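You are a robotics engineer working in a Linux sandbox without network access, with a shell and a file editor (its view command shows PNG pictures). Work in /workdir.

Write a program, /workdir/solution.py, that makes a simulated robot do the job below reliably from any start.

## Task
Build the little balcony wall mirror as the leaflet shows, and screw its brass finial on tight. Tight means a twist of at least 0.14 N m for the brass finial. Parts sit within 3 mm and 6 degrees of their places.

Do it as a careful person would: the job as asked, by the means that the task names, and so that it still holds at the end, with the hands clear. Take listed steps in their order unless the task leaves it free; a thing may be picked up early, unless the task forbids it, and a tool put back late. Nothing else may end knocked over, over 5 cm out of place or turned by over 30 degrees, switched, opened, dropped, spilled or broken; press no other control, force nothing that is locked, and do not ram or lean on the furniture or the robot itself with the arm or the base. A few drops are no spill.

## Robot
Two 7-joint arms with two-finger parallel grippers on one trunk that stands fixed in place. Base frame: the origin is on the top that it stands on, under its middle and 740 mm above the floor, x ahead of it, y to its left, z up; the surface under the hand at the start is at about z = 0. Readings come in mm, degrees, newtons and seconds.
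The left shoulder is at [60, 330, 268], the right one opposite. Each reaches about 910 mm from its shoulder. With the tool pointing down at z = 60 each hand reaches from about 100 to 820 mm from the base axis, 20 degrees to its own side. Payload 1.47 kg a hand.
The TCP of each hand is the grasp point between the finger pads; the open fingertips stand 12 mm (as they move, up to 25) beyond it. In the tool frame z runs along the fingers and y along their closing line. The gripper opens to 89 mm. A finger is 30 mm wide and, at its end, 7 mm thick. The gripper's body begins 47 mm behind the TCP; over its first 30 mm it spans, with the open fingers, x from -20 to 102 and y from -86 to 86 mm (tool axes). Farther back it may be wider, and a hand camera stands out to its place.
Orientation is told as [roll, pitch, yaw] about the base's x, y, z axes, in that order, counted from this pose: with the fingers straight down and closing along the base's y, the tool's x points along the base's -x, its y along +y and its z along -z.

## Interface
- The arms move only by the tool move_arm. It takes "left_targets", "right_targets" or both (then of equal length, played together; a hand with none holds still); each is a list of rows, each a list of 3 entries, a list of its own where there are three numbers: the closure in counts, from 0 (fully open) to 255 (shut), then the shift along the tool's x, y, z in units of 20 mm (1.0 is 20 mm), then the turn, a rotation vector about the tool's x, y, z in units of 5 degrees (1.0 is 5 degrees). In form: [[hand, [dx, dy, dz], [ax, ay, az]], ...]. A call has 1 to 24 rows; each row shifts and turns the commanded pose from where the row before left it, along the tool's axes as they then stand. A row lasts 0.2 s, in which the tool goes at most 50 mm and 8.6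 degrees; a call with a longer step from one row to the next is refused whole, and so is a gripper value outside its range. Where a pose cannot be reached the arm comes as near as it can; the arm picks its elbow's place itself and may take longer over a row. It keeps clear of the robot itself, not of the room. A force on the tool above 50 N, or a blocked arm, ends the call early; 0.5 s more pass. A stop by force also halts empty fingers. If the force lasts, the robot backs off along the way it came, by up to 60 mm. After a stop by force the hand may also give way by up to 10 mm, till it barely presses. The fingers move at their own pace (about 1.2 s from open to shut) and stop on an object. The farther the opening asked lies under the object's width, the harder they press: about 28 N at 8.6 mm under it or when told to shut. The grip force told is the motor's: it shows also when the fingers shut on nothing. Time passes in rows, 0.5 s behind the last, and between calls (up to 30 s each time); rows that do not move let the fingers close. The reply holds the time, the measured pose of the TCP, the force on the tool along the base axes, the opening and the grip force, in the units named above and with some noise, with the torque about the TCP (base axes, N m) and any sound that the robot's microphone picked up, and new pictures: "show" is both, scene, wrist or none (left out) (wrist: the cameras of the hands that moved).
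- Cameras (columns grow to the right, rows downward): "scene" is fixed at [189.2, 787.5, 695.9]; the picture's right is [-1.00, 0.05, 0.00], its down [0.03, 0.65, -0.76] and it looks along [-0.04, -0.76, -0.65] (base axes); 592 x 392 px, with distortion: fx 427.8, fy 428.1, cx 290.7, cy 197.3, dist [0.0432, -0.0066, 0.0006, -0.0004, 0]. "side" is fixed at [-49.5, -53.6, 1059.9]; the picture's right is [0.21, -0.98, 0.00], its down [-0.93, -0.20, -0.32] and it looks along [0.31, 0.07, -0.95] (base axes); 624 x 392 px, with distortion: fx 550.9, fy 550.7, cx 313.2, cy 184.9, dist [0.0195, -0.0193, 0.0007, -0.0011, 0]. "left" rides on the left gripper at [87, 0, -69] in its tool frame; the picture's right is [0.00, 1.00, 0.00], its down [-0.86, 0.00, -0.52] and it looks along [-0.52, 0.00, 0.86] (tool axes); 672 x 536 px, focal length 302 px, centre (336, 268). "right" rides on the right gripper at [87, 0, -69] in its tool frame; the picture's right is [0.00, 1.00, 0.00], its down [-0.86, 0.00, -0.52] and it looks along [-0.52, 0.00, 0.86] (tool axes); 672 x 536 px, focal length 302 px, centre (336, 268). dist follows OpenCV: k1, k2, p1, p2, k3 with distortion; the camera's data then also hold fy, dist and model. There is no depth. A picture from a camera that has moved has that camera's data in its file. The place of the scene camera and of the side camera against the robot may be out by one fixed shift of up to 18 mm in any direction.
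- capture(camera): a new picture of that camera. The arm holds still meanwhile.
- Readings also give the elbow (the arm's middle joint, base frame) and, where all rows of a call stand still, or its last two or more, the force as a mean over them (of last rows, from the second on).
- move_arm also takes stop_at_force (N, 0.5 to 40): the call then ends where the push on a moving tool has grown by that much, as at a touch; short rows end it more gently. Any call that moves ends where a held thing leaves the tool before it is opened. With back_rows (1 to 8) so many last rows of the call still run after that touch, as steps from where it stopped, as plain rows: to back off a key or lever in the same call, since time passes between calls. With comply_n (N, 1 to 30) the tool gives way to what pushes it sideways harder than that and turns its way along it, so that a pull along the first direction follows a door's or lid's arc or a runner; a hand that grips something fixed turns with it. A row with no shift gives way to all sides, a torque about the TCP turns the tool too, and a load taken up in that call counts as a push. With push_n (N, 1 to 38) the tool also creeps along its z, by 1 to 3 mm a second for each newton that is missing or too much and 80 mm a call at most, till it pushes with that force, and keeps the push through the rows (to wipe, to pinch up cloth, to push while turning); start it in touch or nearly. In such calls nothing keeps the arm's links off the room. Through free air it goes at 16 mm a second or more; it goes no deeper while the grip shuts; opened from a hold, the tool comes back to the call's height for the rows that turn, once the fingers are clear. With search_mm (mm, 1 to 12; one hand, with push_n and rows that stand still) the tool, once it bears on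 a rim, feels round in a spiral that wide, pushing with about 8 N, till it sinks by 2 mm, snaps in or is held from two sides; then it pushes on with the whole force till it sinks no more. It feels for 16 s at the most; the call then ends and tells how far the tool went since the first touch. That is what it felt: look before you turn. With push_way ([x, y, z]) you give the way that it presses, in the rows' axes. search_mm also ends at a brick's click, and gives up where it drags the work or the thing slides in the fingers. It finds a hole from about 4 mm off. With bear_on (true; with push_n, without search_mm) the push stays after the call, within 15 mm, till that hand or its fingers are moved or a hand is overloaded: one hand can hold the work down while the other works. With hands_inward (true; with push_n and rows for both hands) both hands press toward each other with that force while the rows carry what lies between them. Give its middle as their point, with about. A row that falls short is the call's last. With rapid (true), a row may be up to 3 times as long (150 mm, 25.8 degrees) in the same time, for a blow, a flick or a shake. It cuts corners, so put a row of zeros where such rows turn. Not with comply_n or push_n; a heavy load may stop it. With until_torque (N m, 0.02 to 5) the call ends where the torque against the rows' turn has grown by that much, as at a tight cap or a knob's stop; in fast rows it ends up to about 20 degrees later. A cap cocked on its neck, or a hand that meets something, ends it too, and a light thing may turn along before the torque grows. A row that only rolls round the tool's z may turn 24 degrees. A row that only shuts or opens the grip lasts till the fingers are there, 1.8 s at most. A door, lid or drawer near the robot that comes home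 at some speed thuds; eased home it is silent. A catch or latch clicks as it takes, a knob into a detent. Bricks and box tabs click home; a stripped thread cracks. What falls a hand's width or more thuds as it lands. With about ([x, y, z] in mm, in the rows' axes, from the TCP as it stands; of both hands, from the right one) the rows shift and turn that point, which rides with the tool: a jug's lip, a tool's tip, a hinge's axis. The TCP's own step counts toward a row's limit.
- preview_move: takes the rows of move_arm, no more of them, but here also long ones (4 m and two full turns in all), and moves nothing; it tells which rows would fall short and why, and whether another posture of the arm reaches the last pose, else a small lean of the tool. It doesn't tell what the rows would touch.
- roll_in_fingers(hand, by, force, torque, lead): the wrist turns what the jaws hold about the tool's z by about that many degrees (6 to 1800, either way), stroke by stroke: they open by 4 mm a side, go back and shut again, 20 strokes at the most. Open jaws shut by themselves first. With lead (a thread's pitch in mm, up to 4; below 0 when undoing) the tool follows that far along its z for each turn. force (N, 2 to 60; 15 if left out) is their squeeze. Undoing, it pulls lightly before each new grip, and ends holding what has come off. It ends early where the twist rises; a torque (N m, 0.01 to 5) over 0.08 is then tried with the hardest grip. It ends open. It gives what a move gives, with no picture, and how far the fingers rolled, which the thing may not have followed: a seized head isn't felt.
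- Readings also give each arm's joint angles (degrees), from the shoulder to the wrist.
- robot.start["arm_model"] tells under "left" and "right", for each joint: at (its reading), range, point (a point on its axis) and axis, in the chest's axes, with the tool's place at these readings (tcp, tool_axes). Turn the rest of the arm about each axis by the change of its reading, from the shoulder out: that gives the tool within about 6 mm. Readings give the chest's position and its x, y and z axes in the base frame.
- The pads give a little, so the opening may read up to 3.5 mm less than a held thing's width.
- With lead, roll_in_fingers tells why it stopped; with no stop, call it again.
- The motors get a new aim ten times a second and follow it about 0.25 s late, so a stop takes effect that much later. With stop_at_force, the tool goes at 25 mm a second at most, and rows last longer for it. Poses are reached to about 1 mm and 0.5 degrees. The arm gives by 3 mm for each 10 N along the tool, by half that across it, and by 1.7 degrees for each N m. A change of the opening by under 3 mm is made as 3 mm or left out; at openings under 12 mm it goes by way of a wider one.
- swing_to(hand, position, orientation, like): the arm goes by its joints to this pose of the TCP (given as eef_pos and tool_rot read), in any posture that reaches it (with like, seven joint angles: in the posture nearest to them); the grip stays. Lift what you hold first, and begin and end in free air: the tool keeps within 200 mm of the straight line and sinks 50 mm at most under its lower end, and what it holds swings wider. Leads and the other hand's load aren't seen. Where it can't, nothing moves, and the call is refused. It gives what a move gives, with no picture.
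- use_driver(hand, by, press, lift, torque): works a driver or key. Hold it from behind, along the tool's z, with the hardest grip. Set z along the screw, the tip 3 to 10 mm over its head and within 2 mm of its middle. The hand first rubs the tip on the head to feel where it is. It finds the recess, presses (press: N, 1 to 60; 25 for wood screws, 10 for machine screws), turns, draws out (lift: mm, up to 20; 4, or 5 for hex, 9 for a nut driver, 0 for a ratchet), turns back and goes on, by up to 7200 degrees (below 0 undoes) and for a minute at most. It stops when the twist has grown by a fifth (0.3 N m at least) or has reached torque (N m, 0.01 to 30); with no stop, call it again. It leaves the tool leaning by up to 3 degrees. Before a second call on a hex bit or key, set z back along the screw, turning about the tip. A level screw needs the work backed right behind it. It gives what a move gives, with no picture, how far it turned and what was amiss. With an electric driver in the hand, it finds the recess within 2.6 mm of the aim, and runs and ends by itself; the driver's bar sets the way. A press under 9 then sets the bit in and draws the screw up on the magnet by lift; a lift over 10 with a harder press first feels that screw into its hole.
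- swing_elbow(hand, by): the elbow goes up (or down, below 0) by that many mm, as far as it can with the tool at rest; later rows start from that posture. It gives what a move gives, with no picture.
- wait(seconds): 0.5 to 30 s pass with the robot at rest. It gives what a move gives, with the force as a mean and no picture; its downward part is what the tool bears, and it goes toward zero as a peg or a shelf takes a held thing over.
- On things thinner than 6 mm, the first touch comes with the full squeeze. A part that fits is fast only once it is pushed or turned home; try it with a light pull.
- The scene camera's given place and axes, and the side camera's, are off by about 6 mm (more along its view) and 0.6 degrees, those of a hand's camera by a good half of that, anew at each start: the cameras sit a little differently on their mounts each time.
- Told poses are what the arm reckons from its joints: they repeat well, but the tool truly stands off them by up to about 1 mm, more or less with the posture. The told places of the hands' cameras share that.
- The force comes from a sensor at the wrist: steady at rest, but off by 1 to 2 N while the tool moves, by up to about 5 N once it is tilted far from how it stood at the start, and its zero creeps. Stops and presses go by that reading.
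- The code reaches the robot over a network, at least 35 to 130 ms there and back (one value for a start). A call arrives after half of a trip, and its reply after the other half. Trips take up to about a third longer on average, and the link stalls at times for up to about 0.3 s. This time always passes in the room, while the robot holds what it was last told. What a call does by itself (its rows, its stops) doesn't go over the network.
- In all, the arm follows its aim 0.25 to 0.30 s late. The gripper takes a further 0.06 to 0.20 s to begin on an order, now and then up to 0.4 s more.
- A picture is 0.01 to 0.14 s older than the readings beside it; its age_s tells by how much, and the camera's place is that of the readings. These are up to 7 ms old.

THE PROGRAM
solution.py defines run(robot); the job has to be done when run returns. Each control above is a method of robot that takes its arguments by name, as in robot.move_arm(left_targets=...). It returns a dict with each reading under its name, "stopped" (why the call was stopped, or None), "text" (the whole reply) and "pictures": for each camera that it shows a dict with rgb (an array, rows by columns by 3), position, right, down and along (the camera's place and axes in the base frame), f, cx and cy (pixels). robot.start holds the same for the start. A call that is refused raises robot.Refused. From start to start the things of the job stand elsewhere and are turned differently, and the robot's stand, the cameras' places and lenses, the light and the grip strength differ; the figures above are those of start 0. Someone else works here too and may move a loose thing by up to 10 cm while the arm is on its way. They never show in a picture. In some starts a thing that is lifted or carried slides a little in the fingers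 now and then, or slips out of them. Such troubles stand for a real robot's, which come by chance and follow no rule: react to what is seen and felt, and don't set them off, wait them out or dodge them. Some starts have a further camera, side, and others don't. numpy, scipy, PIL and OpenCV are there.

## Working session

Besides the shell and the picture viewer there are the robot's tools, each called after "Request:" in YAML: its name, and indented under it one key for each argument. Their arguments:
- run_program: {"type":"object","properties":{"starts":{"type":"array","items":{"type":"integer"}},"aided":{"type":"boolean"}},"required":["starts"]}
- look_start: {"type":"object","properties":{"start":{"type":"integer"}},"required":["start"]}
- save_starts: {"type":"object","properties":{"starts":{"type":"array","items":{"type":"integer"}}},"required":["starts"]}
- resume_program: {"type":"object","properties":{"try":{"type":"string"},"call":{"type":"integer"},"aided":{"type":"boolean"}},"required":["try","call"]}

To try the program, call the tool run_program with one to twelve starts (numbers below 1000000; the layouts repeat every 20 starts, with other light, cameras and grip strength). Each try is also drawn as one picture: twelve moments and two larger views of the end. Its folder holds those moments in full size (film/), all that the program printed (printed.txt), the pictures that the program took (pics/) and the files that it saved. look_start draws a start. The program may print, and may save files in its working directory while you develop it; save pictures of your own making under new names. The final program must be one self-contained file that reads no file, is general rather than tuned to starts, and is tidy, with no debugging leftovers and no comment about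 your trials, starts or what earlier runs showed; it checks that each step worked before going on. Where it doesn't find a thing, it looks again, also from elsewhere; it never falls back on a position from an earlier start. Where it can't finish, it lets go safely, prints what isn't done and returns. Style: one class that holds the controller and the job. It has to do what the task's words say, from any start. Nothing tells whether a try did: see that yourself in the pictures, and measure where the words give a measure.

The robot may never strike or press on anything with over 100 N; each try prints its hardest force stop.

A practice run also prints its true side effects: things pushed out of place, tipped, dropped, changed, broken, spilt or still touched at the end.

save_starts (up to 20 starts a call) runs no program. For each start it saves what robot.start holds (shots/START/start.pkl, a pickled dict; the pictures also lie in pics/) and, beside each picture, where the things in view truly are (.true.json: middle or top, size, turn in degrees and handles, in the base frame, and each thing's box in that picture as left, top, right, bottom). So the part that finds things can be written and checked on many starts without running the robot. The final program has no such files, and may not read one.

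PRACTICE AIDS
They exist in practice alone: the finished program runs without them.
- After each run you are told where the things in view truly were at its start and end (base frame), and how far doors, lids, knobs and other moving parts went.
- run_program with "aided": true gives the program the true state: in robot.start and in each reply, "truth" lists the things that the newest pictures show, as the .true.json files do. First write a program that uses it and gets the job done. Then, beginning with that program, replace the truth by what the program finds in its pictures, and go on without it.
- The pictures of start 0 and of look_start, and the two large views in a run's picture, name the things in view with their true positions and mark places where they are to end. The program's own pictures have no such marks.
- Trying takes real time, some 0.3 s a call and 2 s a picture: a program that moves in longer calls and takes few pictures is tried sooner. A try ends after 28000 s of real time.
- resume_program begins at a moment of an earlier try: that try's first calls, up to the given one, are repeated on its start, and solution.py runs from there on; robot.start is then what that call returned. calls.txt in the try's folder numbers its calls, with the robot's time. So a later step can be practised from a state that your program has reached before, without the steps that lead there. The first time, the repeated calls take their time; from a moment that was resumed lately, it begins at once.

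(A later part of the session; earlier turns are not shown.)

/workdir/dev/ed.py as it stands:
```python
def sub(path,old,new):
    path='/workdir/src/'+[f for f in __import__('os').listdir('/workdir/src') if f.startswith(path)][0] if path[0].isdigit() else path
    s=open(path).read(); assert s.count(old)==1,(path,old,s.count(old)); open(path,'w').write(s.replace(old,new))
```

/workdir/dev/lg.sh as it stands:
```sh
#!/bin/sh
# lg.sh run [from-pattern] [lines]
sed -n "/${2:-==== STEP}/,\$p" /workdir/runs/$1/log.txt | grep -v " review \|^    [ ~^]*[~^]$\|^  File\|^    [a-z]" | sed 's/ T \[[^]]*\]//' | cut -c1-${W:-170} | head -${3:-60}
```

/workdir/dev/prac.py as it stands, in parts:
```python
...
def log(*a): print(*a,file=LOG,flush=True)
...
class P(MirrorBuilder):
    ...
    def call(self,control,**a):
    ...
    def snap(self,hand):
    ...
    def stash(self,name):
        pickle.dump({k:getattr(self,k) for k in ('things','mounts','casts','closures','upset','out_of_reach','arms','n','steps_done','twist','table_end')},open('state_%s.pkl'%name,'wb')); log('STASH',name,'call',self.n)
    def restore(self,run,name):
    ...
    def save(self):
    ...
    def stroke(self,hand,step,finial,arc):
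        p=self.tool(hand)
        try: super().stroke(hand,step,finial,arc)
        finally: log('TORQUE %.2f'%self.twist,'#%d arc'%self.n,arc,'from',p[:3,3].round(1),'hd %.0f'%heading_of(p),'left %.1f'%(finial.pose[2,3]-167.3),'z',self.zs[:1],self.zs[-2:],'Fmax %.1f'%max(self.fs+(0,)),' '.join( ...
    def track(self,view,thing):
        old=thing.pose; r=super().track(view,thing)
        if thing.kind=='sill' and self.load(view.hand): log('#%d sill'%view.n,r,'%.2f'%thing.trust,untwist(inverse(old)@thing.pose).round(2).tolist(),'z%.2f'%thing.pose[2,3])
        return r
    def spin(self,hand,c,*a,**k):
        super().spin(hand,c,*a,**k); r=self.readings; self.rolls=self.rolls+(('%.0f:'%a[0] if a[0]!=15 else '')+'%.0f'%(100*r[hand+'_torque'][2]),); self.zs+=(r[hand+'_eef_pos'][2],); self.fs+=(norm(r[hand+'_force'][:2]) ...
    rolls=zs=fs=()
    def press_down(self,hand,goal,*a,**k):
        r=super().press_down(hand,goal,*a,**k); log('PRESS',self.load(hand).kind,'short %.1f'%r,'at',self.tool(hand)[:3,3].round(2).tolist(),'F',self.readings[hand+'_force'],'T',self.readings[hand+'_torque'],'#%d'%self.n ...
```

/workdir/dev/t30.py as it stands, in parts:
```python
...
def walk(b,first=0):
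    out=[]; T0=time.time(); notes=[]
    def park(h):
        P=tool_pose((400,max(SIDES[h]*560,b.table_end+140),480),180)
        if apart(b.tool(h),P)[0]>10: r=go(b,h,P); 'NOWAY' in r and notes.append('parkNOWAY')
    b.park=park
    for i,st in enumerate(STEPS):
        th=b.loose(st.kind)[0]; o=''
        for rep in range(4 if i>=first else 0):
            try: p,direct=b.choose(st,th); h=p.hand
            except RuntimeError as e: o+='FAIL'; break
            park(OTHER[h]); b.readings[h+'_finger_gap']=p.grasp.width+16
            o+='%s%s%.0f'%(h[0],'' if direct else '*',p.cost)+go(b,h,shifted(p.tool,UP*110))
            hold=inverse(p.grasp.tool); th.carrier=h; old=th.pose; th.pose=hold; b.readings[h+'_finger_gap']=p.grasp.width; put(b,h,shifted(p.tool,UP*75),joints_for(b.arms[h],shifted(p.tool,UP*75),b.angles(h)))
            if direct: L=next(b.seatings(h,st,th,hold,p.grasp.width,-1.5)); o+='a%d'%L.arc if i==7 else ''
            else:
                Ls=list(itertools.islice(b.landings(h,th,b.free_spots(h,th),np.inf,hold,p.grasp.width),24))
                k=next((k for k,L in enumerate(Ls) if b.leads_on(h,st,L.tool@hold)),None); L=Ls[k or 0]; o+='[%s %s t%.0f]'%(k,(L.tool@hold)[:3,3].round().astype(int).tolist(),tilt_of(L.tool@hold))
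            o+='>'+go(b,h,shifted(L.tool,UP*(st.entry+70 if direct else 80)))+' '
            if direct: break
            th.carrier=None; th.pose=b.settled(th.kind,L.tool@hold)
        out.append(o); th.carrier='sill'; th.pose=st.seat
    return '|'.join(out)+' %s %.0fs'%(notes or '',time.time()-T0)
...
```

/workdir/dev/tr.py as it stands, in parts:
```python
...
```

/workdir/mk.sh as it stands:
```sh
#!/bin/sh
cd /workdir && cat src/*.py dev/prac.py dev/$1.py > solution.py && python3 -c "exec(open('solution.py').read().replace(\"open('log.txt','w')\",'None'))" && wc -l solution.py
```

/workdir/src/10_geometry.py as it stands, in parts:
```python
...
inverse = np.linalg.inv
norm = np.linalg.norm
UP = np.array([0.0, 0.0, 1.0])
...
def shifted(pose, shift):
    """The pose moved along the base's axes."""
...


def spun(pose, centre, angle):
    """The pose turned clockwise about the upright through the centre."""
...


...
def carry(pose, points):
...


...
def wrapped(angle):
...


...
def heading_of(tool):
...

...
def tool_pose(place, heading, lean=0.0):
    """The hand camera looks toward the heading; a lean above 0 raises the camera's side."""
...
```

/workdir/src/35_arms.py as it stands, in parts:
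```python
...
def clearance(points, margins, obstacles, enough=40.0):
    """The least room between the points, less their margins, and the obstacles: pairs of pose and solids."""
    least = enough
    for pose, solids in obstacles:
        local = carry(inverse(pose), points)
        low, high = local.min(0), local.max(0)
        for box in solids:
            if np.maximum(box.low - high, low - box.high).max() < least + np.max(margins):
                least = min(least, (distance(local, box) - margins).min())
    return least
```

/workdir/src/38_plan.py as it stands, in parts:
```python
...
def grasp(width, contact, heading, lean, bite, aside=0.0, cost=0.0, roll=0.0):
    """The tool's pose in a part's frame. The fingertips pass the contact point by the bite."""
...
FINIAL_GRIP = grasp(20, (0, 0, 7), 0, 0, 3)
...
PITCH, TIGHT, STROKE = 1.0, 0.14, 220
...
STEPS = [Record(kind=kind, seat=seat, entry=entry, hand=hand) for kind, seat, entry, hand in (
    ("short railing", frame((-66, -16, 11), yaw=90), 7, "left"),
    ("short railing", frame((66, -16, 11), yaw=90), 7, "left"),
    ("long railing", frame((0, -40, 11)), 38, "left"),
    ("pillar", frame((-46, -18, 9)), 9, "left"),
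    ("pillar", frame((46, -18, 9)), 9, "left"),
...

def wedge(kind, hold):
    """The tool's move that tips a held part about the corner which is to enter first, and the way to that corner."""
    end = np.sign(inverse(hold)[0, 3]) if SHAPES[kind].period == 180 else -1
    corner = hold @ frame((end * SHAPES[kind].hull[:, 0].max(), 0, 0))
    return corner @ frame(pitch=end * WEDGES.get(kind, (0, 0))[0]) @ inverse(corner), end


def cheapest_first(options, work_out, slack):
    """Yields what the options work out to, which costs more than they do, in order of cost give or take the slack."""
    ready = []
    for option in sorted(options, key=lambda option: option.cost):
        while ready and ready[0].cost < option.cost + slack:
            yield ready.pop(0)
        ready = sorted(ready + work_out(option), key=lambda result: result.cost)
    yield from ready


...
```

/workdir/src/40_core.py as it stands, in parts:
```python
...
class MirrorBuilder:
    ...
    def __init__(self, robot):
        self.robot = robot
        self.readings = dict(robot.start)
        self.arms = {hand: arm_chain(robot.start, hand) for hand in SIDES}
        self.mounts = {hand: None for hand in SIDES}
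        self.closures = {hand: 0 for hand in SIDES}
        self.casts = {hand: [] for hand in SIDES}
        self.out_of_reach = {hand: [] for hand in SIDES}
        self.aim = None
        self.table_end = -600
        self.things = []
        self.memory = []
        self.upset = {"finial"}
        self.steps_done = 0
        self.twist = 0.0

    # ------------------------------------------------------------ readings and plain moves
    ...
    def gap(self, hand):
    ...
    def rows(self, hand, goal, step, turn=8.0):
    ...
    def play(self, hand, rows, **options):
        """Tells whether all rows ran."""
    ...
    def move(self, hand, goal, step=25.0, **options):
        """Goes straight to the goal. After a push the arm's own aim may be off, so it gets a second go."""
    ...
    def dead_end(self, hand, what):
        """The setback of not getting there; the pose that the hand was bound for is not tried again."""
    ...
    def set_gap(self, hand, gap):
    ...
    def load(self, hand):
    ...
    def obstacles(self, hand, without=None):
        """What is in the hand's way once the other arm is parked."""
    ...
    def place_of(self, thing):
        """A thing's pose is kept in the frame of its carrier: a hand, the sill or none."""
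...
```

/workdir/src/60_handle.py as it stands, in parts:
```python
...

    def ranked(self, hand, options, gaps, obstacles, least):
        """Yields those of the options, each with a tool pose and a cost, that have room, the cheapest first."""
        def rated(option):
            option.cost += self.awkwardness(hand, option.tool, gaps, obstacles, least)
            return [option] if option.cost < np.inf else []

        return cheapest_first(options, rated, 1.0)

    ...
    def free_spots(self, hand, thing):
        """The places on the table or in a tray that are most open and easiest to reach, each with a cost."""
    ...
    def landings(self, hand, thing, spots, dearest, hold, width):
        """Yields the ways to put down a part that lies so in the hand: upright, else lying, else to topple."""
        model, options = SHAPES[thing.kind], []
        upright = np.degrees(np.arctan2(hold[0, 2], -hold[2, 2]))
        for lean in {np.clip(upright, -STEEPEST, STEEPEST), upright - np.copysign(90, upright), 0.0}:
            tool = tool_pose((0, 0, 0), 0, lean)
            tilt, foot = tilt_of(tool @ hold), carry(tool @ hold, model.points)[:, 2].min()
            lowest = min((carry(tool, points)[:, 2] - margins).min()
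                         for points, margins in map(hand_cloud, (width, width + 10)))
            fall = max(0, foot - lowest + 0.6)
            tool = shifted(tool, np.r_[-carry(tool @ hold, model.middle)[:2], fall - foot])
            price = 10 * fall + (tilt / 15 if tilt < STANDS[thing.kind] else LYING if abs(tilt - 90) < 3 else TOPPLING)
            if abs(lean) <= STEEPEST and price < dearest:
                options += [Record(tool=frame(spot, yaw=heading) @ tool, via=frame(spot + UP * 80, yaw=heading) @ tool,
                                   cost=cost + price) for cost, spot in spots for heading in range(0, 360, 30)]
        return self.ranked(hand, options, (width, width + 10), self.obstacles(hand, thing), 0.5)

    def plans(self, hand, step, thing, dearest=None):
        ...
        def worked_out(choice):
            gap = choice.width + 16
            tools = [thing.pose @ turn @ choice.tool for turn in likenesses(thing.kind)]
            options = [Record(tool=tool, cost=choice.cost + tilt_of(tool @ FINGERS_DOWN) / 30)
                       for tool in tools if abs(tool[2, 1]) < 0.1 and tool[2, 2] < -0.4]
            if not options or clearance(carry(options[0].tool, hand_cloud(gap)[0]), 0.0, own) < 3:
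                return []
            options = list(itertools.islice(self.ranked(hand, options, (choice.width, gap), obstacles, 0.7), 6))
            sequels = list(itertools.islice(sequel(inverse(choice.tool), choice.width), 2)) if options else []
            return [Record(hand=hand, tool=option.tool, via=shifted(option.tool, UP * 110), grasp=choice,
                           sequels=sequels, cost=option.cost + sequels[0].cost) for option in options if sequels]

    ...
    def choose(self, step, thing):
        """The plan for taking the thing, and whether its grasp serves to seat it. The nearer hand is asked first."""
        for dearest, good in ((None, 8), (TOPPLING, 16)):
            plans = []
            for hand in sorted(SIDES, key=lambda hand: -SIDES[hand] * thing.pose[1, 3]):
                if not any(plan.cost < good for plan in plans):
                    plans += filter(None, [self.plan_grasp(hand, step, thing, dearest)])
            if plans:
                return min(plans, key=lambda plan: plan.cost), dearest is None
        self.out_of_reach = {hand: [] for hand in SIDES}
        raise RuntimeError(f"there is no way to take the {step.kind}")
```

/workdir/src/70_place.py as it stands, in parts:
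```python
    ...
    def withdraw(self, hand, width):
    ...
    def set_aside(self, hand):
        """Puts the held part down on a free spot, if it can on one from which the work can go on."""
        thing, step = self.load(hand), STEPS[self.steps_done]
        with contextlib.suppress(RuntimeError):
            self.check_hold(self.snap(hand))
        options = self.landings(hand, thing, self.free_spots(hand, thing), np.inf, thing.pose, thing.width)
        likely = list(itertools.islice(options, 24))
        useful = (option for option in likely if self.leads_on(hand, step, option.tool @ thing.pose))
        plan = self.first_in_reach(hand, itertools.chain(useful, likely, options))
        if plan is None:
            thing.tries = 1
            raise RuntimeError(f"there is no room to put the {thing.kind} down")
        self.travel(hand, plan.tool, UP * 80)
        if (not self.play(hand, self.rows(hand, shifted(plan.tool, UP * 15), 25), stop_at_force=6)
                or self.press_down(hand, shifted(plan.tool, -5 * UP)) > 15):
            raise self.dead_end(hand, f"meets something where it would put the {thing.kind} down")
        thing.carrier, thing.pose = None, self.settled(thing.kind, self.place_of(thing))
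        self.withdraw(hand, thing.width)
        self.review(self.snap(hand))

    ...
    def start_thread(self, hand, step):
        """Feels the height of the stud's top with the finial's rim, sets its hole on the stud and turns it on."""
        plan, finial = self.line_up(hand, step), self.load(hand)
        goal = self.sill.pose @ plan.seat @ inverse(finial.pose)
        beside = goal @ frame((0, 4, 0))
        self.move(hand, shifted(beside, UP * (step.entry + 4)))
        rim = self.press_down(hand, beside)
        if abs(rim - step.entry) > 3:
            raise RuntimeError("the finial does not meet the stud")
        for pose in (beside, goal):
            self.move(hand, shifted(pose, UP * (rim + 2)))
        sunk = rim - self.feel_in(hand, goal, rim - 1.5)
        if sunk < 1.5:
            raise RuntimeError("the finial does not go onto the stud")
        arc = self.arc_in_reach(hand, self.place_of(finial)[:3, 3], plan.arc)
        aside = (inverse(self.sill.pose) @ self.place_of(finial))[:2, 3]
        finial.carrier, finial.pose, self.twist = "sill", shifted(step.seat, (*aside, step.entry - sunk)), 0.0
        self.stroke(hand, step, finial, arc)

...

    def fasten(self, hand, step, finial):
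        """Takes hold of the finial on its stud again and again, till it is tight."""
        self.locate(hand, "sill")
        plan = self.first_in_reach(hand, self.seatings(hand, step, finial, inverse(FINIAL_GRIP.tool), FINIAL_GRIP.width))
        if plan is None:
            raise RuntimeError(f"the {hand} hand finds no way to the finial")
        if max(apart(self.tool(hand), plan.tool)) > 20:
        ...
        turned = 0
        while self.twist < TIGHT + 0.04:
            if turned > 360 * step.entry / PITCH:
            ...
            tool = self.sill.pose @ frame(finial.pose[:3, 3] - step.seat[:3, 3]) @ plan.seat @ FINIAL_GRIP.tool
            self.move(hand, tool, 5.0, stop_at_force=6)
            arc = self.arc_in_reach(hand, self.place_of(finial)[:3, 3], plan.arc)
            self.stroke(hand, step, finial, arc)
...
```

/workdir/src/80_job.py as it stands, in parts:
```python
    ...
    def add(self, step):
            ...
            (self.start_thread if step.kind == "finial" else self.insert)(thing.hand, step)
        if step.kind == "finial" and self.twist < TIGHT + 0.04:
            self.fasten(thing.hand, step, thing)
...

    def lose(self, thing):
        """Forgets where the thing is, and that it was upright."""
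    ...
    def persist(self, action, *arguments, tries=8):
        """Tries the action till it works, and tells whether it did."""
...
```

```bash
cd /workdir; cat > /tmp/e4.py <<'E'
exec(open('/workdir/dev/ed.py').read())
sub('35','''    least = enough
    for pose, solids in obstacles:
        local = carry(inverse(pose), points)
        low, high = local.min(0), local.max(0)
        for box in solids:
            if np.maximum(box.low - high, low - box.high).max() < least + np.max(margins):
''','''    least, widest, columns = enough, np.max(margins), np.ascontiguousarray(points.T)
    for pose, solids in obstacles:
        local = (pose[:3, :3].T @ (columns - pose[:3, 3:])).T
        low, high = local.min(0), local.max(0)
        for box in solids:
            if np.maximum(box.low - high, low - box.high).max() < least + widest:
''')
sub('60','def ranked(self, hand, options, gaps, obstacles, least):','def ranked(self, hand, options, gaps, obstacles, least, slack=1.5):')
sub('60','cheapest_first(options, rated, 1.0)','cheapest_first(options, rated, slack)')
sub('60','self.obstacles(hand, thing), 0.5)','self.obstacles(hand, thing), 0.5, np.inf)')
sub('60','sequels = list(itertools.islice(sequel(inverse(choice.tool), choice.width), 2)) if options else []','sequels = best_of(sequel(inverse(choice.tool), choice.width), 3) if options else []')
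sub('60','options = list(itertools.islice(self.ranked(hand, options, (choice.width, gap), obstacles, 0.7), 6))','options = best_of(self.ranked(hand, options, (choice.width, gap), obstacles, 0.7), 6)')
sub('70','likely = list(itertools.islice(options, 24))','likely = best_of(options, 24)')
sub('38','''def cheapest_first(options''','''def best_of(options, count=None):
    """The first so many options, sorted by cost."""
    return sorted(itertools.islice(options, count), key=lambda option: option.cost)


def cheapest_first(options''')
sub('38','for option in sorted(options, key=lambda option: option.cost):','for option in best_of(options):')
sub('38','ready = sorted(ready + work_out(option), key=lambda result: result.cost)','ready = best_of(ready + work_out(option))')
sub('60','return min(plans, key=lambda plan: plan.cost), dearest is None','return best_of(plans)[0], dearest is None')
sub('/workdir/dev/t30.py','Ls=list(itertools.islice(b.landings(h,th,b.free_spots(h,th),np.inf,hold,p.grasp.width),24))','Ls=best_of(b.landings(h,th,b.free_spots(h,th),np.inf,hold,p.grasp.width),24)')
E
python3 /tmp/e4.py;  export OMP_NUM_THREADS=1 OPENBLAS_NUM_THREADS=1; (timeout 550 python3 dev/t30.py 0,1,2,3,4,5,6,7,8,9 > /tmp/a.txt 2>&1 &) ; timeout 550 python3 dev/t30.py 10,11,12,13,14,15,16,17,18,19 >/tmp/b.txt 2>&1; sleep 15; cat /tmp/a.txt /tmp/b.txt
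```

```text
0 l5> |l6> |l6> |l2> |l2> |r2> |r6> |r*28[1 [152, -14, 10] t90]> l*17[0 [460, 128, 4] t28]> l7a220>   18s
1 l4> |l5> |l5> |l3> |l3> |r1> |l14> |l*24[0 [168, 4, 10] t90]> l*18[0 [520, 258, 4] t28]> l8a220>   21s
2 l5> |l5> |l6> |l2> |l4> |r2> |r13(139+0+60)>(104+60+0) |l*22[0 [416, 280, 10] t90]> l*17[0 [400, 272, 4] t28]> l8a220>   21s
3 l4> |l7> |l5> |l2> |l3> |r3> |r13> |r*16[0 [327, -564, 5] t30]> r8a220>   19s
4 l5> |l10> |l5> |l3> |l2> |r2> |r13> |l12a220>   16s
5 l5> |l*8[0 [340, 550, 0] t0]> l4> |l6> |l3> |l3> |r2> |r13> |l11a220>   22s
6 l5> |l7> |l6> |l2> |l3> |r2> |r6> |l*14[0 [400, 202, 5] t30]> l7a220>   14s
7 l4> |l6> |l5> |l2> |l2> |r2> |l4> |r*30[0 [160, 16, 10] t90]>(108+60+0) l*17[0 [164, 7, 4] t28]> l8a220>   28s
8 l7> |l*7[0 [440, 250, 0] t0]> l4> |l6> |l6> |l3> |r2> |l5> |r*28[0 [340, -514, 10] t90]> r*16[0 [344, -523, 4] t28]> r7a220>   28s
9 l4> |l5> |l5> |l2> |l2> |r2> |l20> |l*24[0 [394, 198, 10] t90]>(182+60+0) l*13[0 [387, 186, 5] t30]> l8a220>   20s
10 l4> |l6> |l5> |l2> |l2> |r2> |r6> |l*25[0 [372, 106, 10] t90]> l*13[0 [376, 113, 5] t30]> l7a220>   15s
11 l5> |l8> |l6> |l2> |l3> |r2> |r6> |r*25[0 [388, -446, 10] t90]> r*15[0 [384, -453, 4] t28]> r8a220>   17s
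12 l5> |l5> |l6> |l4> |l4> |r2> |r11>(103+60+0) |l*20[0 [420, 322, 4] t28]> l9a215>   27s
13 l5> |l5> |l5> |l2> |l3> |r2> |r6> |l*17[0 [180, 8, 4] t28]> l7a220>   13s
14 l4> |l*7[0 [460, 250, 0] t0]> l4> |l5> |l3> |l4> |r1> |l7> |l*23[0 [428, 296, 10] t90]> l*13[0 [424, 303, 5] t30]> l7a220>   30s
15 l5> |l6> |l5> |l4> |l2> |r2> |r16> |r*25[0 [172, -24, 10] t90]> r*16[0 [187, 14, 5] t30]> l8a220>   20s
16 l7> |l*7[0 [400, 340, 0] t0]> l8> |l5> |l1> |l2> |r3> |r14> |r*30[0 [424, -120, 10] t90]> r*15[0 [436, -113, 4] t28]> r8a220>   28s
17 l4> |l5> |l6> |l2> |l2> |r2> |r13> |r*30[0 [312, -574, 10] t90]> r*14[0 [327, -564, 5] t30]> r9a218>   21s
18 l4> |l5> |l5> |l2> |l2> |r3> |l11> |r*16[0 [327, -564, 5] t30]> r9a220>   23s
19 l4> |l5> |l5> |l2> |l2> |r2> |l9> |r*30[0 [326, -488, 10] t90]> r*18[0 [333, -484, 4] t28]> r9a218>   26s
```

```bash
cd /workdir; cat > dev/run_x.py <<'E'
def run(robot):
    b=P(robot)
    try:
        b.restore('032_start17','7'); b.table_end=-780
        b.persist(b.add,STEPS[7])
        f=[t for t in b.things if t.kind=='finial'][0]; h=f.hand
        b.stash('done')
        tool=tool_pose(b.place_of(f)[:3,3]+UP*FINIAL_GRIP.tool[2,3],heading_of(b.tool(h))-70)
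        b.move(h,shifted(tool,UP*40)); b.move(h,tool,5.0,stop_at_force=6); log('zero',b.readings[h+'_torque']); b.set_gap(h,0)
        for i in range(28): b.spin(h,b.place_of(f)[:3,3],-2,push_n=9)
        log('UNDO',' '.join(b.rolls)); b.rolls=()
        for i in range(36):
            b.spin(h,b.place_of(f)[:3,3],2,push_n=16)
            if b.readings[h+'_torque'][2]>0.36: break
        log('REDO',' '.join(b.rolls)); b.rolls=()
        b.withdraw(h,20)
    except Exception: log(traceback.format_exc()); print('CRASH',traceback.format_exc()[-200:])
    b.save()
E
./mk.sh run_x
```

```text
1885 solution.py
```

Request:
resume_program:
  try: "032_start17"
  call: 515
  aided: true

```text
start 17: the program ran to its end; ended at 1182 s after 425 calls; force stops 0; side effects: none; picture: runs/033_start17/film.png
truly, at the start (base frame, mm): mirror wall sill middle [264.0, -62.0, 88.0], turned 73.0 degrees; short railing middle [305.0, 238.0, 24.0], turned -114.0 degrees; short railing middle [267.0, 150.0, 24.0], turned -114.0 degrees; long railing middle [341.0, 170.0, 24.0], turned -114.0 degrees; turned pillar middle [253.0, 252.0, 66.0], turned -114.0 degrees; turned pillar middle [221.0, 179.0, 66.0], turned -114.0 degrees; red canopy middle [329.0, -329.0, 16.0], turned -80.0 degrees; white dome middle [216.0, -291.0, 19.0], turned 154.0 degrees; brass finial middle [213.0, -360.0, 15.0], turned 154.0 degrees; balcony mirror leaflet middle [558.0, -313.0, 133.0], turned -91.0 degrees; canopy tray middle [291.0, -336.0, 7.0], turned -80.0 degrees; railing tray middle [290.0, 192.0, 8.0], turned -114.0 degrees
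truly, at the end (base frame, mm): mirror wall sill middle [271.0, -63.0, 88.0], turned 67.0 degrees; short railing middle [250.0, -125.0, 30.0], turned 157.0 degrees; short railing middle [302.0, -3.0, 30.0], turned 157.0 degrees; long railing middle [298.0, -74.0, 30.0], turned 67.0 degrees; turned pillar middle [296.0, -23.0, 68.0], turned 91.0 degrees; turned pillar middle [259.0, -108.0, 68.0], turned 51.0 degrees; red canopy middle [267.0, -61.0, 129.0], turned 67.0 degrees; white dome middle [261.0, -58.0, 154.0], turned 112.0 degrees; brass finial middle [261.0, -58.0, 183.0], turned -49.0 degrees; railing tray middle [291.0, 192.0, 8.0], turned -114.0 degrees; canopy tray middle [291.0, -336.0, 7.0], turned -80.0 degrees; balcony mirror leaflet middle [558.0, -313.0, 133.0], turned -91.0 degrees
Setback: the right hand is stopped on its way.
```

```bash
cd /workdir; W=330 dev/lg.sh 033_start17 "STEP 7" 100; python3 dev/tr.py 033_start17 sill,finial 2
```

```text
==== STEP 7 finial t631
plan right seat finial [ 224.6 -360.1   18.5] y156.1 t112.0 0.0s 0 previews None
plan left seat finial [ 224.6 -360.1   18.5] y156.1 t112.0 0.0s 0 previews None
plan right land finial [ 224.6 -360.1   18.5] y156.1 t112.0 0.5s 4 previews cost 30.9 tool [ 218.  -357.1   39.6] hd -24 lean 23 local [22.3  0.  -1.1]
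plan left land finial [ 224.6 -360.1   18.5] y156.1 t112.0 0.4s 0 previews None
plan right seat finial [ 220.6 -357.3    4.8] y0.0 t0.0 0.1s 0 previews None
plan left seat finial [ 220.6 -357.3    4.8] y0.0 t0.0 0.0s 0 previews None
plan right land finial [ 220.6 -357.3    4.8] y0.0 t0.0 3.6s 4 previews cost 17.0 tool [ 216.7 -358.3   35.2] hd -165 lean -15 local [ 4.1  0.  30.3]
plan left land finial [ 220.6 -357.3    4.8] y0.0 t0.0 3.4s 5 previews cost 21.0 tool [ 225.4 -354.5   32.6] hd -150 lean -15 local [-5.6  0.  27.8]
plan right seat finial [ 224.9 -359.5   18.3] y155.3 t111.9 0.0s 0 previews None
plan left seat finial [ 224.9 -359.5   18.3] y155.3 t111.9 0.0s 0 previews None
plan right land finial [ 224.9 -359.5   18.3] y155.3 t111.9 0.5s 4 previews cost 30.7 tool [ 218.2 -356.5   39.4] hd -25 lean 23 local [22.3  0.  -1.1]
plan left land finial [ 224.9 -359.5   18.3] y155.3 t111.9 0.4s 0 previews None
#552 hold finial m0.70 s1.00 m0.68 s1.00  [0.2, 0.6, 0.3, 0.1, -0.1, -0.1] gap 20.5
#553 hold finial m0.73 s1.00 m0.68 s1.00  [0.0, 0.0, 0.0, 0.0, -0.0, -0.0] gap 20.5
leads_on True [ 305.9 -568.1    9.6] y29.9 t90.0 0.9s
PRESS finial short 5.4 at [305.5, -568.9, 32.0] F [2.7, 2.0, -1.3] #558
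plan right seat finial [ 305.5 -565.1    9.9] y30.8 t90.0 0.0s 0 previews None
plan left seat finial [ 305.5 -565.1    9.9] y30.8 t90.0 0.0s 0 previews None
plan right land finial [ 305.5 -565.1    9.9] y30.8 t90.0 2.1s 4 previews cost 16.1 tool [ 320.1 -556.4   31.4] hd -149 lean -0 local [21.5  0.  17. ]
plan left land finial [ 305.5 -565.1    9.9] y30.8 t90.0 1.6s 0 previews None
#579 hold finial m0.84 s1.00 m0.83 s1.00  [-0.4, -0.1, 0.0, 0.0, 0.2, 0.1] gap 20.0
#580 hold finial m0.86 s1.00 m0.86 s1.00  [0.0, -0.0, 0.0, -0.0, 0.0, -0.0] gap 20.0
leads_on True [ 323.8 -553.4    4.5] y-120.1 t27.7 0.5s
   REFUSED swing_to it found no way there; nothing moved
PRESS finial short 4.1 at [329.8, -543.9, 28.8] F [0.5, -1.3, 1.6] #586
plan right seat finial [ 325.9 -551.2    0.1] y15.0 t0.0 0.5s 4 previews cost 8.9 tool [ 325.9 -551.2   27.1] hd -255 lean 0 local [ 0.  0. 27.]
plan left seat finial [ 325.9 -551.2    0.1] y15.0 t0.0 0.6s 0 previews None
plan right seat finial [ 323.7 -550.4   -0.6] y-2.0 t0.0 0.5s 4 previews cost 10.9 tool [ 323.7 -550.4   26.4] hd 13 lean 0 local [ 0.  0. 27.]
plan left seat finial [ 323.7 -550.4   -0.6] y-2.0 t0.0 0.6s 0 previews None
#619 hold finial m0.89 s1.00 m0.91 s1.00  [-0.2, 0.0, 0.1, -0.2, -0.2, -0.0] gap 20.0
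#624 hold finial m0.96 s1.00 m0.94 s1.00  [-0.0, -0.1, 0.0, -0.0, 0.0, 0.0] gap 19.6
#624 sill True 0.73 [0.22, -0.14, -0.59, -0.19, -0.22, 0.08] z-0.89
#627 hold finial m0.97 s1.00 m0.97 s1.00  [-0.0, -0.0, -0.0, 0.0, 0.0, 0.0] gap 19.6
#627 sill True 0.73 [-0.09, -0.47, 0.22, -0.16, 0.11, -0.1] z-0.67
PRESS finial short 8.4 at [259.7, -58.1, 201.9] F [0.3, 0.1, 0.4] #631
PRESS finial short 6.0 at [255.7, -59.9, 199.5] F [-0.9, 0.5, -0.3] #634
TORQUE 0.02 #653 arc 220 from [255.7 -59.9 199.5] hd -61 left 5.3 z (199.3,) (198.5, 195.2) Fmax 4.9 1 1 1 1 1 1 1 1 1 1 1 1 1 1 -210:-1
TORQUE 0.02 #675 arc 220 from [255.  -60.8 201.2] hd -61 left 4.7 z (201.5,) (200.2, 198.0) Fmax 4.1 1 1 0 1 1 1 1 1 1 1 0 1 1 0 -210:-1
TORQUE 0.03 #695 arc 220 from [256.2 -60.3 200.6] hd -61 left 4.1 z (200.1,) (198.3, 194.1) Fmax 4.5 1 1 0 1 1 1 1 1 0 0 1 0 -3 0 -209:-2
SETBACK #696 RuntimeError: the right hand is stopped on its way | add add fasten move
==== STEP 7 finial t867
TORQUE 0.03 #722 arc 220 from [258.4 -61.4 200.1] hd 11 left 3.6 z (200.2,) (199.2, 196.6) Fmax 3.8 1 1 1 1 1 1 1 1 1 -1 0 1 0 1 -210:-1
TORQUE 0.03 #742 arc 220 from [258.  -61.6 199.4] hd 11 left 3.0 z (199.5,) (198.4, 193.8) Fmax 4.8 1 0 1 0 0 0 0 0 0 0 0 -1 0 0 -210:-1
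TORQUE 0.03 #762 arc 220 from [257.6 -61.6 198.3] hd 11 left 2.4 z (198.2,) (196.0, 192.0) Fmax 4.7 0 0 0 0 0 0 0 0 1 0 -1 0 0 0 -210:-2
TORQUE 0.03 #782 arc 220 from [257.7 -60.7 197.6] hd 11 left 1.8 z (197.5,) (196.7, 191.7) Fmax 5.3 0 1 1 0 1 0 0 0 1 0 0 1 1 -1 -210:-1
TORQUE 0.03 #802 arc 220 from [257.7 -61.3 197.5] hd 11 left 1.2 z (198.0,) (197.0, 191.8) Fmax 5.3 -1 1 0 1 1 1 1 0 1 1 1 0 0 0 -210:-4
TORQUE 0.04 #822 arc 220 from [257.9 -60.8 197.6] hd 11 left 0.6 z (197.5,) (196.6, 192.4) Fmax 4.7 1 1 0 2 1 1 1 0 1 1 1 1 1 0 -210:0
TORQUE 0.04 #842 arc 220 from [258.1 -61.9 195.9] hd 11 left 0.1 z (195.8,) (194.4, 189.9) Fmax 5.0 0 1 0 -3 2 2 1 2 1 1 1 1 0 0 -210:-2
TORQUE 0.21 #864 arc 220 from [257.6 -60.9 195.9] hd 11 left 0.0 z (195.9,) (194.1, 189.7) Fmax 4.5 1 1 1 0 1 1 2 6 3:6 3:8 3:8 3:11 3:10 3:15 3:17 3:20 3:21 -147:-1
#868 SEAT finial True m0.65 s0.92 [1.0, -0.7, -0.6, 0.0, 0.1, 0.0, -0.6]
STASH done call 868
zero [-0.11, 0.03, -0.01]
UNDO -2:-3 -2:-5 -2:-3 -2:2 -2:-1 -2:-1 -2:2 -2:0 -2:-7 -2:-18 -2:-18 -2:-16 -2:-14 -2:-13 -2:-13 -2:-8 -2:-10 -2:-8 -2:-7 -2:-8 -2:-6 -2:-6 -2:-7 -2:-5 -2:-6 -2:-4 -2:-4 -2:-4
REDO 2:1 2:0 2:2 2:3 2:4 2:3 2:-3 2:0 2:6 2:6 2:8 2:7 2:10 2:11 2:11 2:12 2:15 2:10 2:15 2:10 2:13 2:9 2:17 2:11 2:14 2:18 2:16 2:16 2:17 2:16 2:17 2:19 2:17 2:15 2:17 2:17
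#523() sil [267, -63, 88, 74]; #523() fin [213, -353, 13, 94]; #552(545) fin [213, -353, 73, 95]; #562(553) fin [318, -559, 10, -60]; #579(572) fin [318, -559, 71, -60]; #590(580) fin [325, -552, 16, 79]; #619(612) fin [325, -552, 77, 79]; #624(619) fin [257, -60, 262, 8]; #627(624) fin [257, -60, 199, 8]; #702(627) sil [269, -64, 88, 70]; #702(627) fin [259, -61, 188, 121]; #868(702) sil [270, -64, 88, 67]; #868(702) fin [260, -60, 183, -19]
```

```bash
cd /workdir; cat > dev/run_x.py <<'E'
def yaws(b):
    T={x['name']:x for x in b.readings['truth']}
    return '%.0f/%.0f'%(T['mirror wall sill']['yaw'],wrapped(T['mirror wall sill']['yaw']-T['brass finial']['yaw']))
def run(robot):
    b=P(robot)
    try:
        b.restore('033_start17','done'); b.snap('right')
        f=[t for t in b.things if t.kind=='finial'][0]; h=f.hand
        tool=tool_pose(b.place_of(f)[:3,3]+UP*FINIAL_GRIP.tool[2,3],heading_of(b.tool(h))-70)
        b.move(h,shifted(tool,UP*40)); b.move(h,tool,5.0,stop_at_force=6); log('zero',b.readings[h+'_torque'],yaws(b)); b.set_gap(h,0)
        def go(a,n,**k):
            out=[]
            for i in range(n):
                b.spin(h,b.place_of(f)[:3,3],a,**k); r=b.readings
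                out.append('%.0f(%s;%.0f,%.0f)'%(100*r[h+'_torque'][2],yaws(b),norm(r[h+'_force'][:2]),r[h+'_force'][2]))
            log(a,k,' '.join(out))
        go(-6,11,push_n=9)
        def until(t,total,push):
            row=b.row(h,b.tool(h),spun(b.tool(h),b.place_of(f)[:3,3],total/24)); h0=heading_of(b.tool(h)); t0=b.readings[h+'_torque'][2]
            r=b.call('move_arm',**{h+'_targets':[row]*24},until_torque=t,push_n=push)
            log('UNTIL',t,'from %.2f'%t0,'turned %.1f'%wrapped(h0-heading_of(b.tool(h))),'T %.2f'%r[h+'_torque'][2],yaws(b),r['stopped'])
        go(3,2,push_n=9)
        until(0.08,48,9); until(0.06,48,9); until(0.06,48,9)
        go(3,14,push_n=10)
        go(4,16,push_n=20)
        b.withdraw(h,20)
    except Exception: log(traceback.format_exc()); print('CRASH',traceback.format_exc()[-200:])
    b.save()
E
./mk.sh run_x
```

```text
1895 solution.py
```

Request:
resume_program:
  try: "033_start17"
  call: 868
  aided: true

```text
start 17: the program ran to its end; ended at 1166 s after 55 calls; force stops 0; side effects: none; picture: runs/034_start17/film.png
truly, at the start (base frame, mm): mirror wall sill middle [264.0, -62.0, 88.0], turned 73.0 degrees; short railing middle [305.0, 238.0, 24.0], turned -114.0 degrees; short railing middle [267.0, 150.0, 24.0], turned -114.0 degrees; long railing middle [341.0, 170.0, 24.0], turned -114.0 degrees; turned pillar middle [253.0, 252.0, 66.0], turned -114.0 degrees; turned pillar middle [221.0, 179.0, 66.0], turned -114.0 degrees; red canopy middle [329.0, -329.0, 16.0], turned -80.0 degrees; white dome middle [216.0, -291.0, 19.0], turned 154.0 degrees; brass finial middle [213.0, -360.0, 15.0], turned 154.0 degrees; balcony mirror leaflet middle [558.0, -313.0, 133.0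], turned -91.0 degrees; canopy tray middle [291.0, -336.0, 7.0], turned -80.0 degrees; railing tray middle [290.0, 192.0, 8.0], turned -114.0 degrees
truly, at the end (base frame, mm): mirror wall sill middle [272.0, -63.0, 88.0], turned 68.0 degrees; short railing middle [302.0, -4.0, 30.0], turned 158.0 degrees; long railing middle [299.0, -74.0, 30.0], turned 68.0 degrees; turned pillar middle [296.0, -23.0, 68.0], turned 92.0 degrees; turned pillar middle [261.0, -109.0, 68.0], turned 51.0 degrees; red canopy middle [268.0, -62.0, 129.0], turned 67.0 degrees; white dome middle [262.0, -59.0, 154.0], turned 113.0 degrees; brass finial middle [262.0, -59.0, 183.0], turned -56.0 degrees; railing tray middle [291.0, 192.0, 8.0], turned -114.0 degrees; canopy tray middle [291.0, -336.0, 7.0], turned -80.0 degrees; balcony mirror leaflet middle [558.0, -313.0, 133.0], turned -91.0 degrees
```

```bash
cd /workdir; cut -c1-520 runs/034_start17/log.txt | grep -v "^   #.*until_torque"; grep -i "crack\|sound" runs/034_start17/log.txt | cut -c1-200 | head -3
```

```text
   #869 t1103 wait {'seconds': 0.5} -> [256.4 -62.6 273.5] F [0.2 0.9 0.1] gap 29.9 | None | 
zero [-0.12, 0.03, -0.01] 68/85
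-6 {'push_n': 9} -4(68/85;4,10) -1(68/85;2,7) -2(68/85;3,8) -18(68/83;2,7) -14(68/77;2,8) -13(68/71;3,10) -9(68/65;3,10) -7(68/59;5,11) -5(68/53;2,7) -5(68/47;3,10) -3(68/41;3,10)
3 {'push_n': 9} 2(68/44;3,9) 2(68/47;3,10)
UNTIL 0.08 from 0.02 turned 21.3 T -0.06 68/66 stopped in row 12 (right hand): the torque grew by the amount asked; the commanded pose is now the measured one
UNTIL 0.06 from -0.06 turned 0.4 T -0.07 69/68 stopped in row 2 (right hand): the torque grew by the amount asked; the commanded pose is now the measured one
UNTIL 0.06 from -0.07 turned 0.1 T -0.07 69/68 stopped in row 2 (right hand): the torque grew by the amount asked; the commanded pose is now the measured one
3 {'push_n': 10} 9(69/71;7,13) 10(69/74;5,11) 16(69/76;5,11) 13(69/79;5,11) 16(69/82;3,10) 19(68/83;3,10) 21(68/84;3,10) 22(68/85;4,10) 20(68/85;3,9) 18(68/86;3,9) 15(68/86;3,9) 15(68/88;4,10) 12(68/91;3,10) 12(68/93;4,12)
4 {'push_n': 20} 12(68/96;8,20) 13(68/99;7,20) 14(68/100;7,19) 14(68/100;5,18) 14(68/101;6,21) 14(68/101;6,18) 14(68/101;6,21) 9(68/101;6,21) 10(68/101;5,19) 18(68/103;5,20) 21(68/106;5,20) 18(68/110;7,20) 30(68/113;7,20) 27(68/117;8,20) 30(68/120;7,21) 22(68/124;7,18)
```

```bash
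cd /workdir; cat > /tmp/e5.py <<'E'
exec(open('/workdir/dev/ed.py').read())
s=open('/workdir/src/70_place.py').read()
a=s.index('    def spin('); b=s.index('    def fasten')
s=s[:a]+'''    def spin(self, hand, centre, angle, shift=np.zeros(3), **options):
        count, tool = int(abs(angle) / 8) + 2, self.tool(hand)
        row = self.row(hand, tool, shifted(spun(tool, centre, angle / count), shift / count))
        if not self.play(hand, [row] * count, **options):
            raise self.dead_end(hand, "is stopped as it turns")

    def stroke(self, hand, step, finial, arc):
        """Turns the finial on, then lets go and turns back.

        So that the mirror stays where it is, the hand presses it onto the table and gives way to it sideways.
        """
        centre, heading = self.place_of(finial)[:3, 3], heading_of(self.tool(hand))
        zero, torque, turned = self.readings[hand + "_torque"][2], 0.0, 0
        try:
            self.set_gap(hand, 0)
            if abs(self.gap(hand) - FINIAL_GRIP.width) > 3:
                self.lose(finial)
                raise RuntimeError("the finial is not on its stud")
            while turned < arc - 10 and not is_tight(finial):
                angle, before = 3 if max(torque, finial.twist / 2) > 0.05 else 15, torque
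                give = np.multiply(self.readings[hand + "_force"], (0.08, 0.08, 0))
                self.spin(hand, centre, angle, give, push_n=6 + 20 * finial.twist)
                torque, turned = self.readings[hand + "_torque"][2] - zero, turned + angle
                finial.beyond += angle * (finial.twist >= TIGHT)
                finial.twist = max(finial.twist, (before + torque) / 2)
        finally:
            finial.pose[2, 3] = max(step.seat[2, 3], finial.pose[2, 3] - PITCH * turned / 360)
            self.play(hand, self.rows(hand, shifted(self.tool(hand), 3 * UP), 25))
            self.set_gap(hand, FINIAL_GRIP.width + 10)
            self.spin(hand, centre, 45 - (heading - heading_of(self.tool(hand)) + 45) % 360)

'''+s[b:]
open('/workdir/src/70_place.py','w').write(s)
sub('70','''        finial.carrier, finial.pose, self.twist = "sill", shifted(step.seat, (*aside, step.entry - sunk)), 0.0
''','''        finial.carrier, finial.pose = "sill", shifted(step.seat, (*aside, step.entry - sunk))
        finial.twist, finial.beyond = 0.0, 0
''')
sub('70','while self.twist < TIGHT + 0.04:','while not is_tight(finial):')
sub('70','self.move(hand, tool, 5.0, stop_at_force=6)\n            arc','self.move(hand, tool, 5.0, stop_at_force=15)\n            arc')
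sub('80','and self.twist < TIGHT + 0.04:','and not is_tight(thing):')
sub('40','        self.twist = 0.0\n','')
sub('38','''def wedge(kind, hold):''','''def is_tight(finial):
    """The twist reads too low at rest, so it also counts to have turned well on since it read as tight."""
    return finial.twist >= TIGHT + 0.06 or finial.beyond >= 24


def wedge(kind, hold):''')
sub('/workdir/dev/prac.py',"'steps_done','twist',","'steps_done',")
sub('/workdir/dev/prac.py',"%self.twist,'#%d arc'%self.n,arc,","%finial.twist,finial.beyond,self.yaws(),'#%d arc'%self.n,arc,")
sub('/workdir/dev/prac.py',"    rolls=zs=fs=()\n","""    rolls=zs=fs=()
    def yaws(self):
        T={x['name']:x for x in self.readings.get('truth') or []}
        try: return 'sill %s %.0f rel %.0f'%(T['mirror wall sill']['centre'][:2],T['mirror wall sill']['yaw'],wrapped(T['mirror wall sill']['yaw']-T['brass finial']['yaw']))
        except KeyError: return ''
    def start_thread(self,hand,step):
        self.stash('thread'); super().start_thread(hand,step)
""")
sub('/workdir/dev/prac.py',"'Fmax %.1f'%max(self.fs+(0,))","'F %.1f %.1f'%(max(self.fs+(0,)),np.mean(self.fs or 0))")
E
python3 /tmp/e5.py; cat > dev/run_x.py <<'E'
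def run(robot):
    b=P(robot)
    try:
        b.restore('033_start17','7'); b.table_end=-780
        v=pickle.load(open('/workdir/runs/033_start17/views.pkl','rb'))[619]
        p=[p for k,p,c,t in v['after'] if k=='finial'][0]; hold=inverse(v['tool'])@p
        b.things=[t for t in b.things if t.kind!='finial']+[Record(kind='finial',pose=hold,taken=hold,carrier='right',hand='right',width=20,tries=2,trust=1,lead=0,close=True)]
        b.closures={'left':b.closures['left'],'right':255}; b.n=620
        b.persist(b.add,STEPS[7])
    except Exception: log(traceback.format_exc()); print('CRASH',traceback.format_exc()[-200:])
    b.save()
E
./mk.sh run_x; sed -n 617,621p runs/033_start17/calls.txt | cut -c1-120; grep -n "^ *6[12][0-9]" runs/033_start17/calls.txt | cut -c1-90 | head -14
```

```text
1894 solution.py
617 759.9 s move_arm
618 761.0 s move_arm
619 761.1 s capture
620 761.5 s preview_move
621 761.5 s preview_move
610:610 750.9 s preview_move
611:611 752.1 s move_arm
612:612 752.2 s capture
613:613 753.6 s preview_move
614:614 754.4 s move_arm
615:615 757.0 s move_arm
616:616 758.5 s move_arm
617:617 759.9 s move_arm
618:618 761.0 s move_arm
619:619 761.1 s capture
620:620 761.5 s preview_move
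621:621 761.5 s preview_move
622:622 764.4 s swing_to
623:623 767.1 s swing_to
```

Request:
resume_program:
  try: "033_start17"
  call: 619
  aided: true

```text
start 17: the program ran to its end; ended at 1094 s after 252 calls; force stops 0; side effects: none; picture: runs/035_start17/film.png
truly, at the start (base frame, mm): mirror wall sill middle [264.0, -62.0, 88.0], turned 73.0 degrees; short railing middle [305.0, 238.0, 24.0], turned -114.0 degrees; short railing middle [267.0, 150.0, 24.0], turned -114.0 degrees; long railing middle [341.0, 170.0, 24.0], turned -114.0 degrees; turned pillar middle [253.0, 252.0, 66.0], turned -114.0 degrees; turned pillar middle [221.0, 179.0, 66.0], turned -114.0 degrees; red canopy middle [329.0, -329.0, 16.0], turned -80.0 degrees; white dome middle [216.0, -291.0, 19.0], turned 154.0 degrees; brass finial middle [213.0, -360.0, 15.0], turned 154.0 degrees; balcony mirror leaflet middle [558.0, -313.0, 133.0], turned -91.0 degrees; canopy tray middle [291.0, -336.0, 7.0], turned -80.0 degrees; railing tray middle [290.0, 192.0, 8.0], turned -114.0 degrees
truly, at the end (base frame, mm): mirror wall sill middle [268.0, -64.0, 88.0], turned 73.0 degrees; short railing middle [292.0, -2.0, 30.0], turned 163.0 degrees; long railing middle [296.0, -73.0, 30.0], turned 73.0 degrees; turned pillar middle [288.0, -22.0, 68.0], turned 97.0 degrees; turned pillar middle [261.0, -110.0, 68.0], turned 56.0 degrees; red canopy middle [264.0, -63.0, 129.0], turned 73.0 degrees; white dome middle [257.0, -61.0, 154.0], turned 121.0 degrees; brass finial middle [258.0, -61.0, 183.0], turned -13.0 degrees; railing tray middle [291.0, 192.0, 8.0], turned -114.0 degrees; canopy tray middle [291.0, -336.0, 7.0], turned -80.0 degrees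; balcony mirror leaflet middle [558.0, -313.0, 133.0], turned -91.0 degrees
```

```bash
cd /workdir; W=300 dev/lg.sh 035_start17 "STEP 7" 100 | grep -v "hold\|sill True"
```

```text
==== STEP 7 finial t762
STASH thread call 620
PRESS finial short 8.4 at [259.8, -57.3, 202.0] F [-0.1, 0.1, 0.0] #632
PRESS finial short 5.5 at [255.8, -59.8, 199.2] F [-0.6, 0.2, 0.1] #635
TORQUE 0.03 0 sill [268.0, -63.0] 74 rel -84 #655 arc 220 from [255.8 -59.8 199.2] hd -61 left 4.9 z (199.2,) (198.5, 198.7) F 3.9 3.1 1 1 1 1 2 1 1 1 1 1 -2 1 1 1 -210:-1
TORQUE 0.03 0 sill [268.0, -65.0] 74 rel 128 #678 arc 220 from [255.7 -60.  200.5] hd -61 left 4.3 z (200.5,) (198.9, 198.7) F 3.9 1.5 1 1 1 -2 1 0 0 0 0 1 2 0 1 0 -210:-1
TORQUE 0.03 0 sill [267.0, -64.0] 74 rel -37 #699 arc 220 from [256.  -59.6 199.6] hd -61 left 3.7 z (199.3,) (197.4, 195.5) F 4.8 1.8 0 0 1 0 -2 1 0 -1 1 0 0 0 -1 0 -210:-2
TORQUE 0.03 0 sill [267.0, -64.0] 74 rel -179 #720 arc 220 from [256.2 -60.1 199.5] hd -61 left 3.1 z (199.2,) (197.2, 197.1) F 4.6 1.6 0 1 1 1 1 0 1 1 1 1 1 1 1 1 -210:-1
TORQUE 0.03 0 sill [268.0, -63.0] 74 rel 30 #741 arc 220 from [256.3 -60.1 197.9] hd -61 left 2.6 z (197.8,) (196.5, 195.9) F 3.9 2.5 0 0 1 1 0 0 1 0 0 0 1 0 1 0 -210:-1
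TORQUE 0.03 0 sill [267.0, -64.0] 74 rel -128 #762 arc 220 from [255.9 -59.9 198.1] hd -61 left 2.0 z (197.3,) (195.8, 195.2) F 2.8 2.0 0 0 -2 1 0 0 0 1 0 0 1 0 1 0 -210:-2
TORQUE 0.03 0 sill [267.0, -64.0] 74 rel 89 #783 arc 220 from [255.4 -60.3 197.2] hd -61 left 1.4 z (197.0,) (195.0, 194.7) F 4.5 1.8 0 1 1 0 1 1 1 0 1 1 1 1 0 1 -210:-1
TORQUE 0.03 0 sill [267.0, -63.0] 74 rel -64 #804 arc 220 from [255.2 -60.5 196.8] hd -61 left 0.8 z (196.5,) (194.7, 194.2) F 4.5 2.2 0 1 1 0 1 1 1 1 0 1 0 0 1 1 -210:-1
TORQUE 0.03 0 sill [268.0, -63.0] 74 rel 143 #825 arc 220 from [255.2 -60.3 196.4] hd -61 left 0.2 z (196.5,) (195.1, 195.1) F 4.2 2.2 0 1 0 1 1 -3 2 2 1 1 1 1 2 1 -210:-1
TORQUE 0.03 0 sill [268.0, -64.0] 73 rel -2 #846 arc 220 from [256.3 -59.6 195.1] hd -61 left 0.0 z (195.5,) (193.3, 192.9) F 4.2 2.2 1 1 1 1 1 2 1 1 0 1 1 2 1 2 -210:-1
TORQUE 0.20 12 sill [268.0, -64.0] 73 rel 86 #867 arc 220 from [256.5 -60.3 196.2] hd -61 left 0.0 z (196.0,) (192.8, 190.1) F 3.3 1.3 1 1 1 5 3:3 2 9 3:9 3:11 3:11 3:15 3:19 3:16 3:21 3:17 -117:-1
#871 SEAT finial True m0.49 s1.00 [0.5, -0.7, 0.4, 1.3, 0.0, -0.0, -0.5]
```

```bash
cd /workdir; sed -i 's/push_n=6 + 20 \* finial.twist/push_n=6 + 15 * finial.twist/' src/70_place.py; ./mk.sh run_a; rm -rf src_036; cp -r src src_036
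```

```text
1888 solution.py
```

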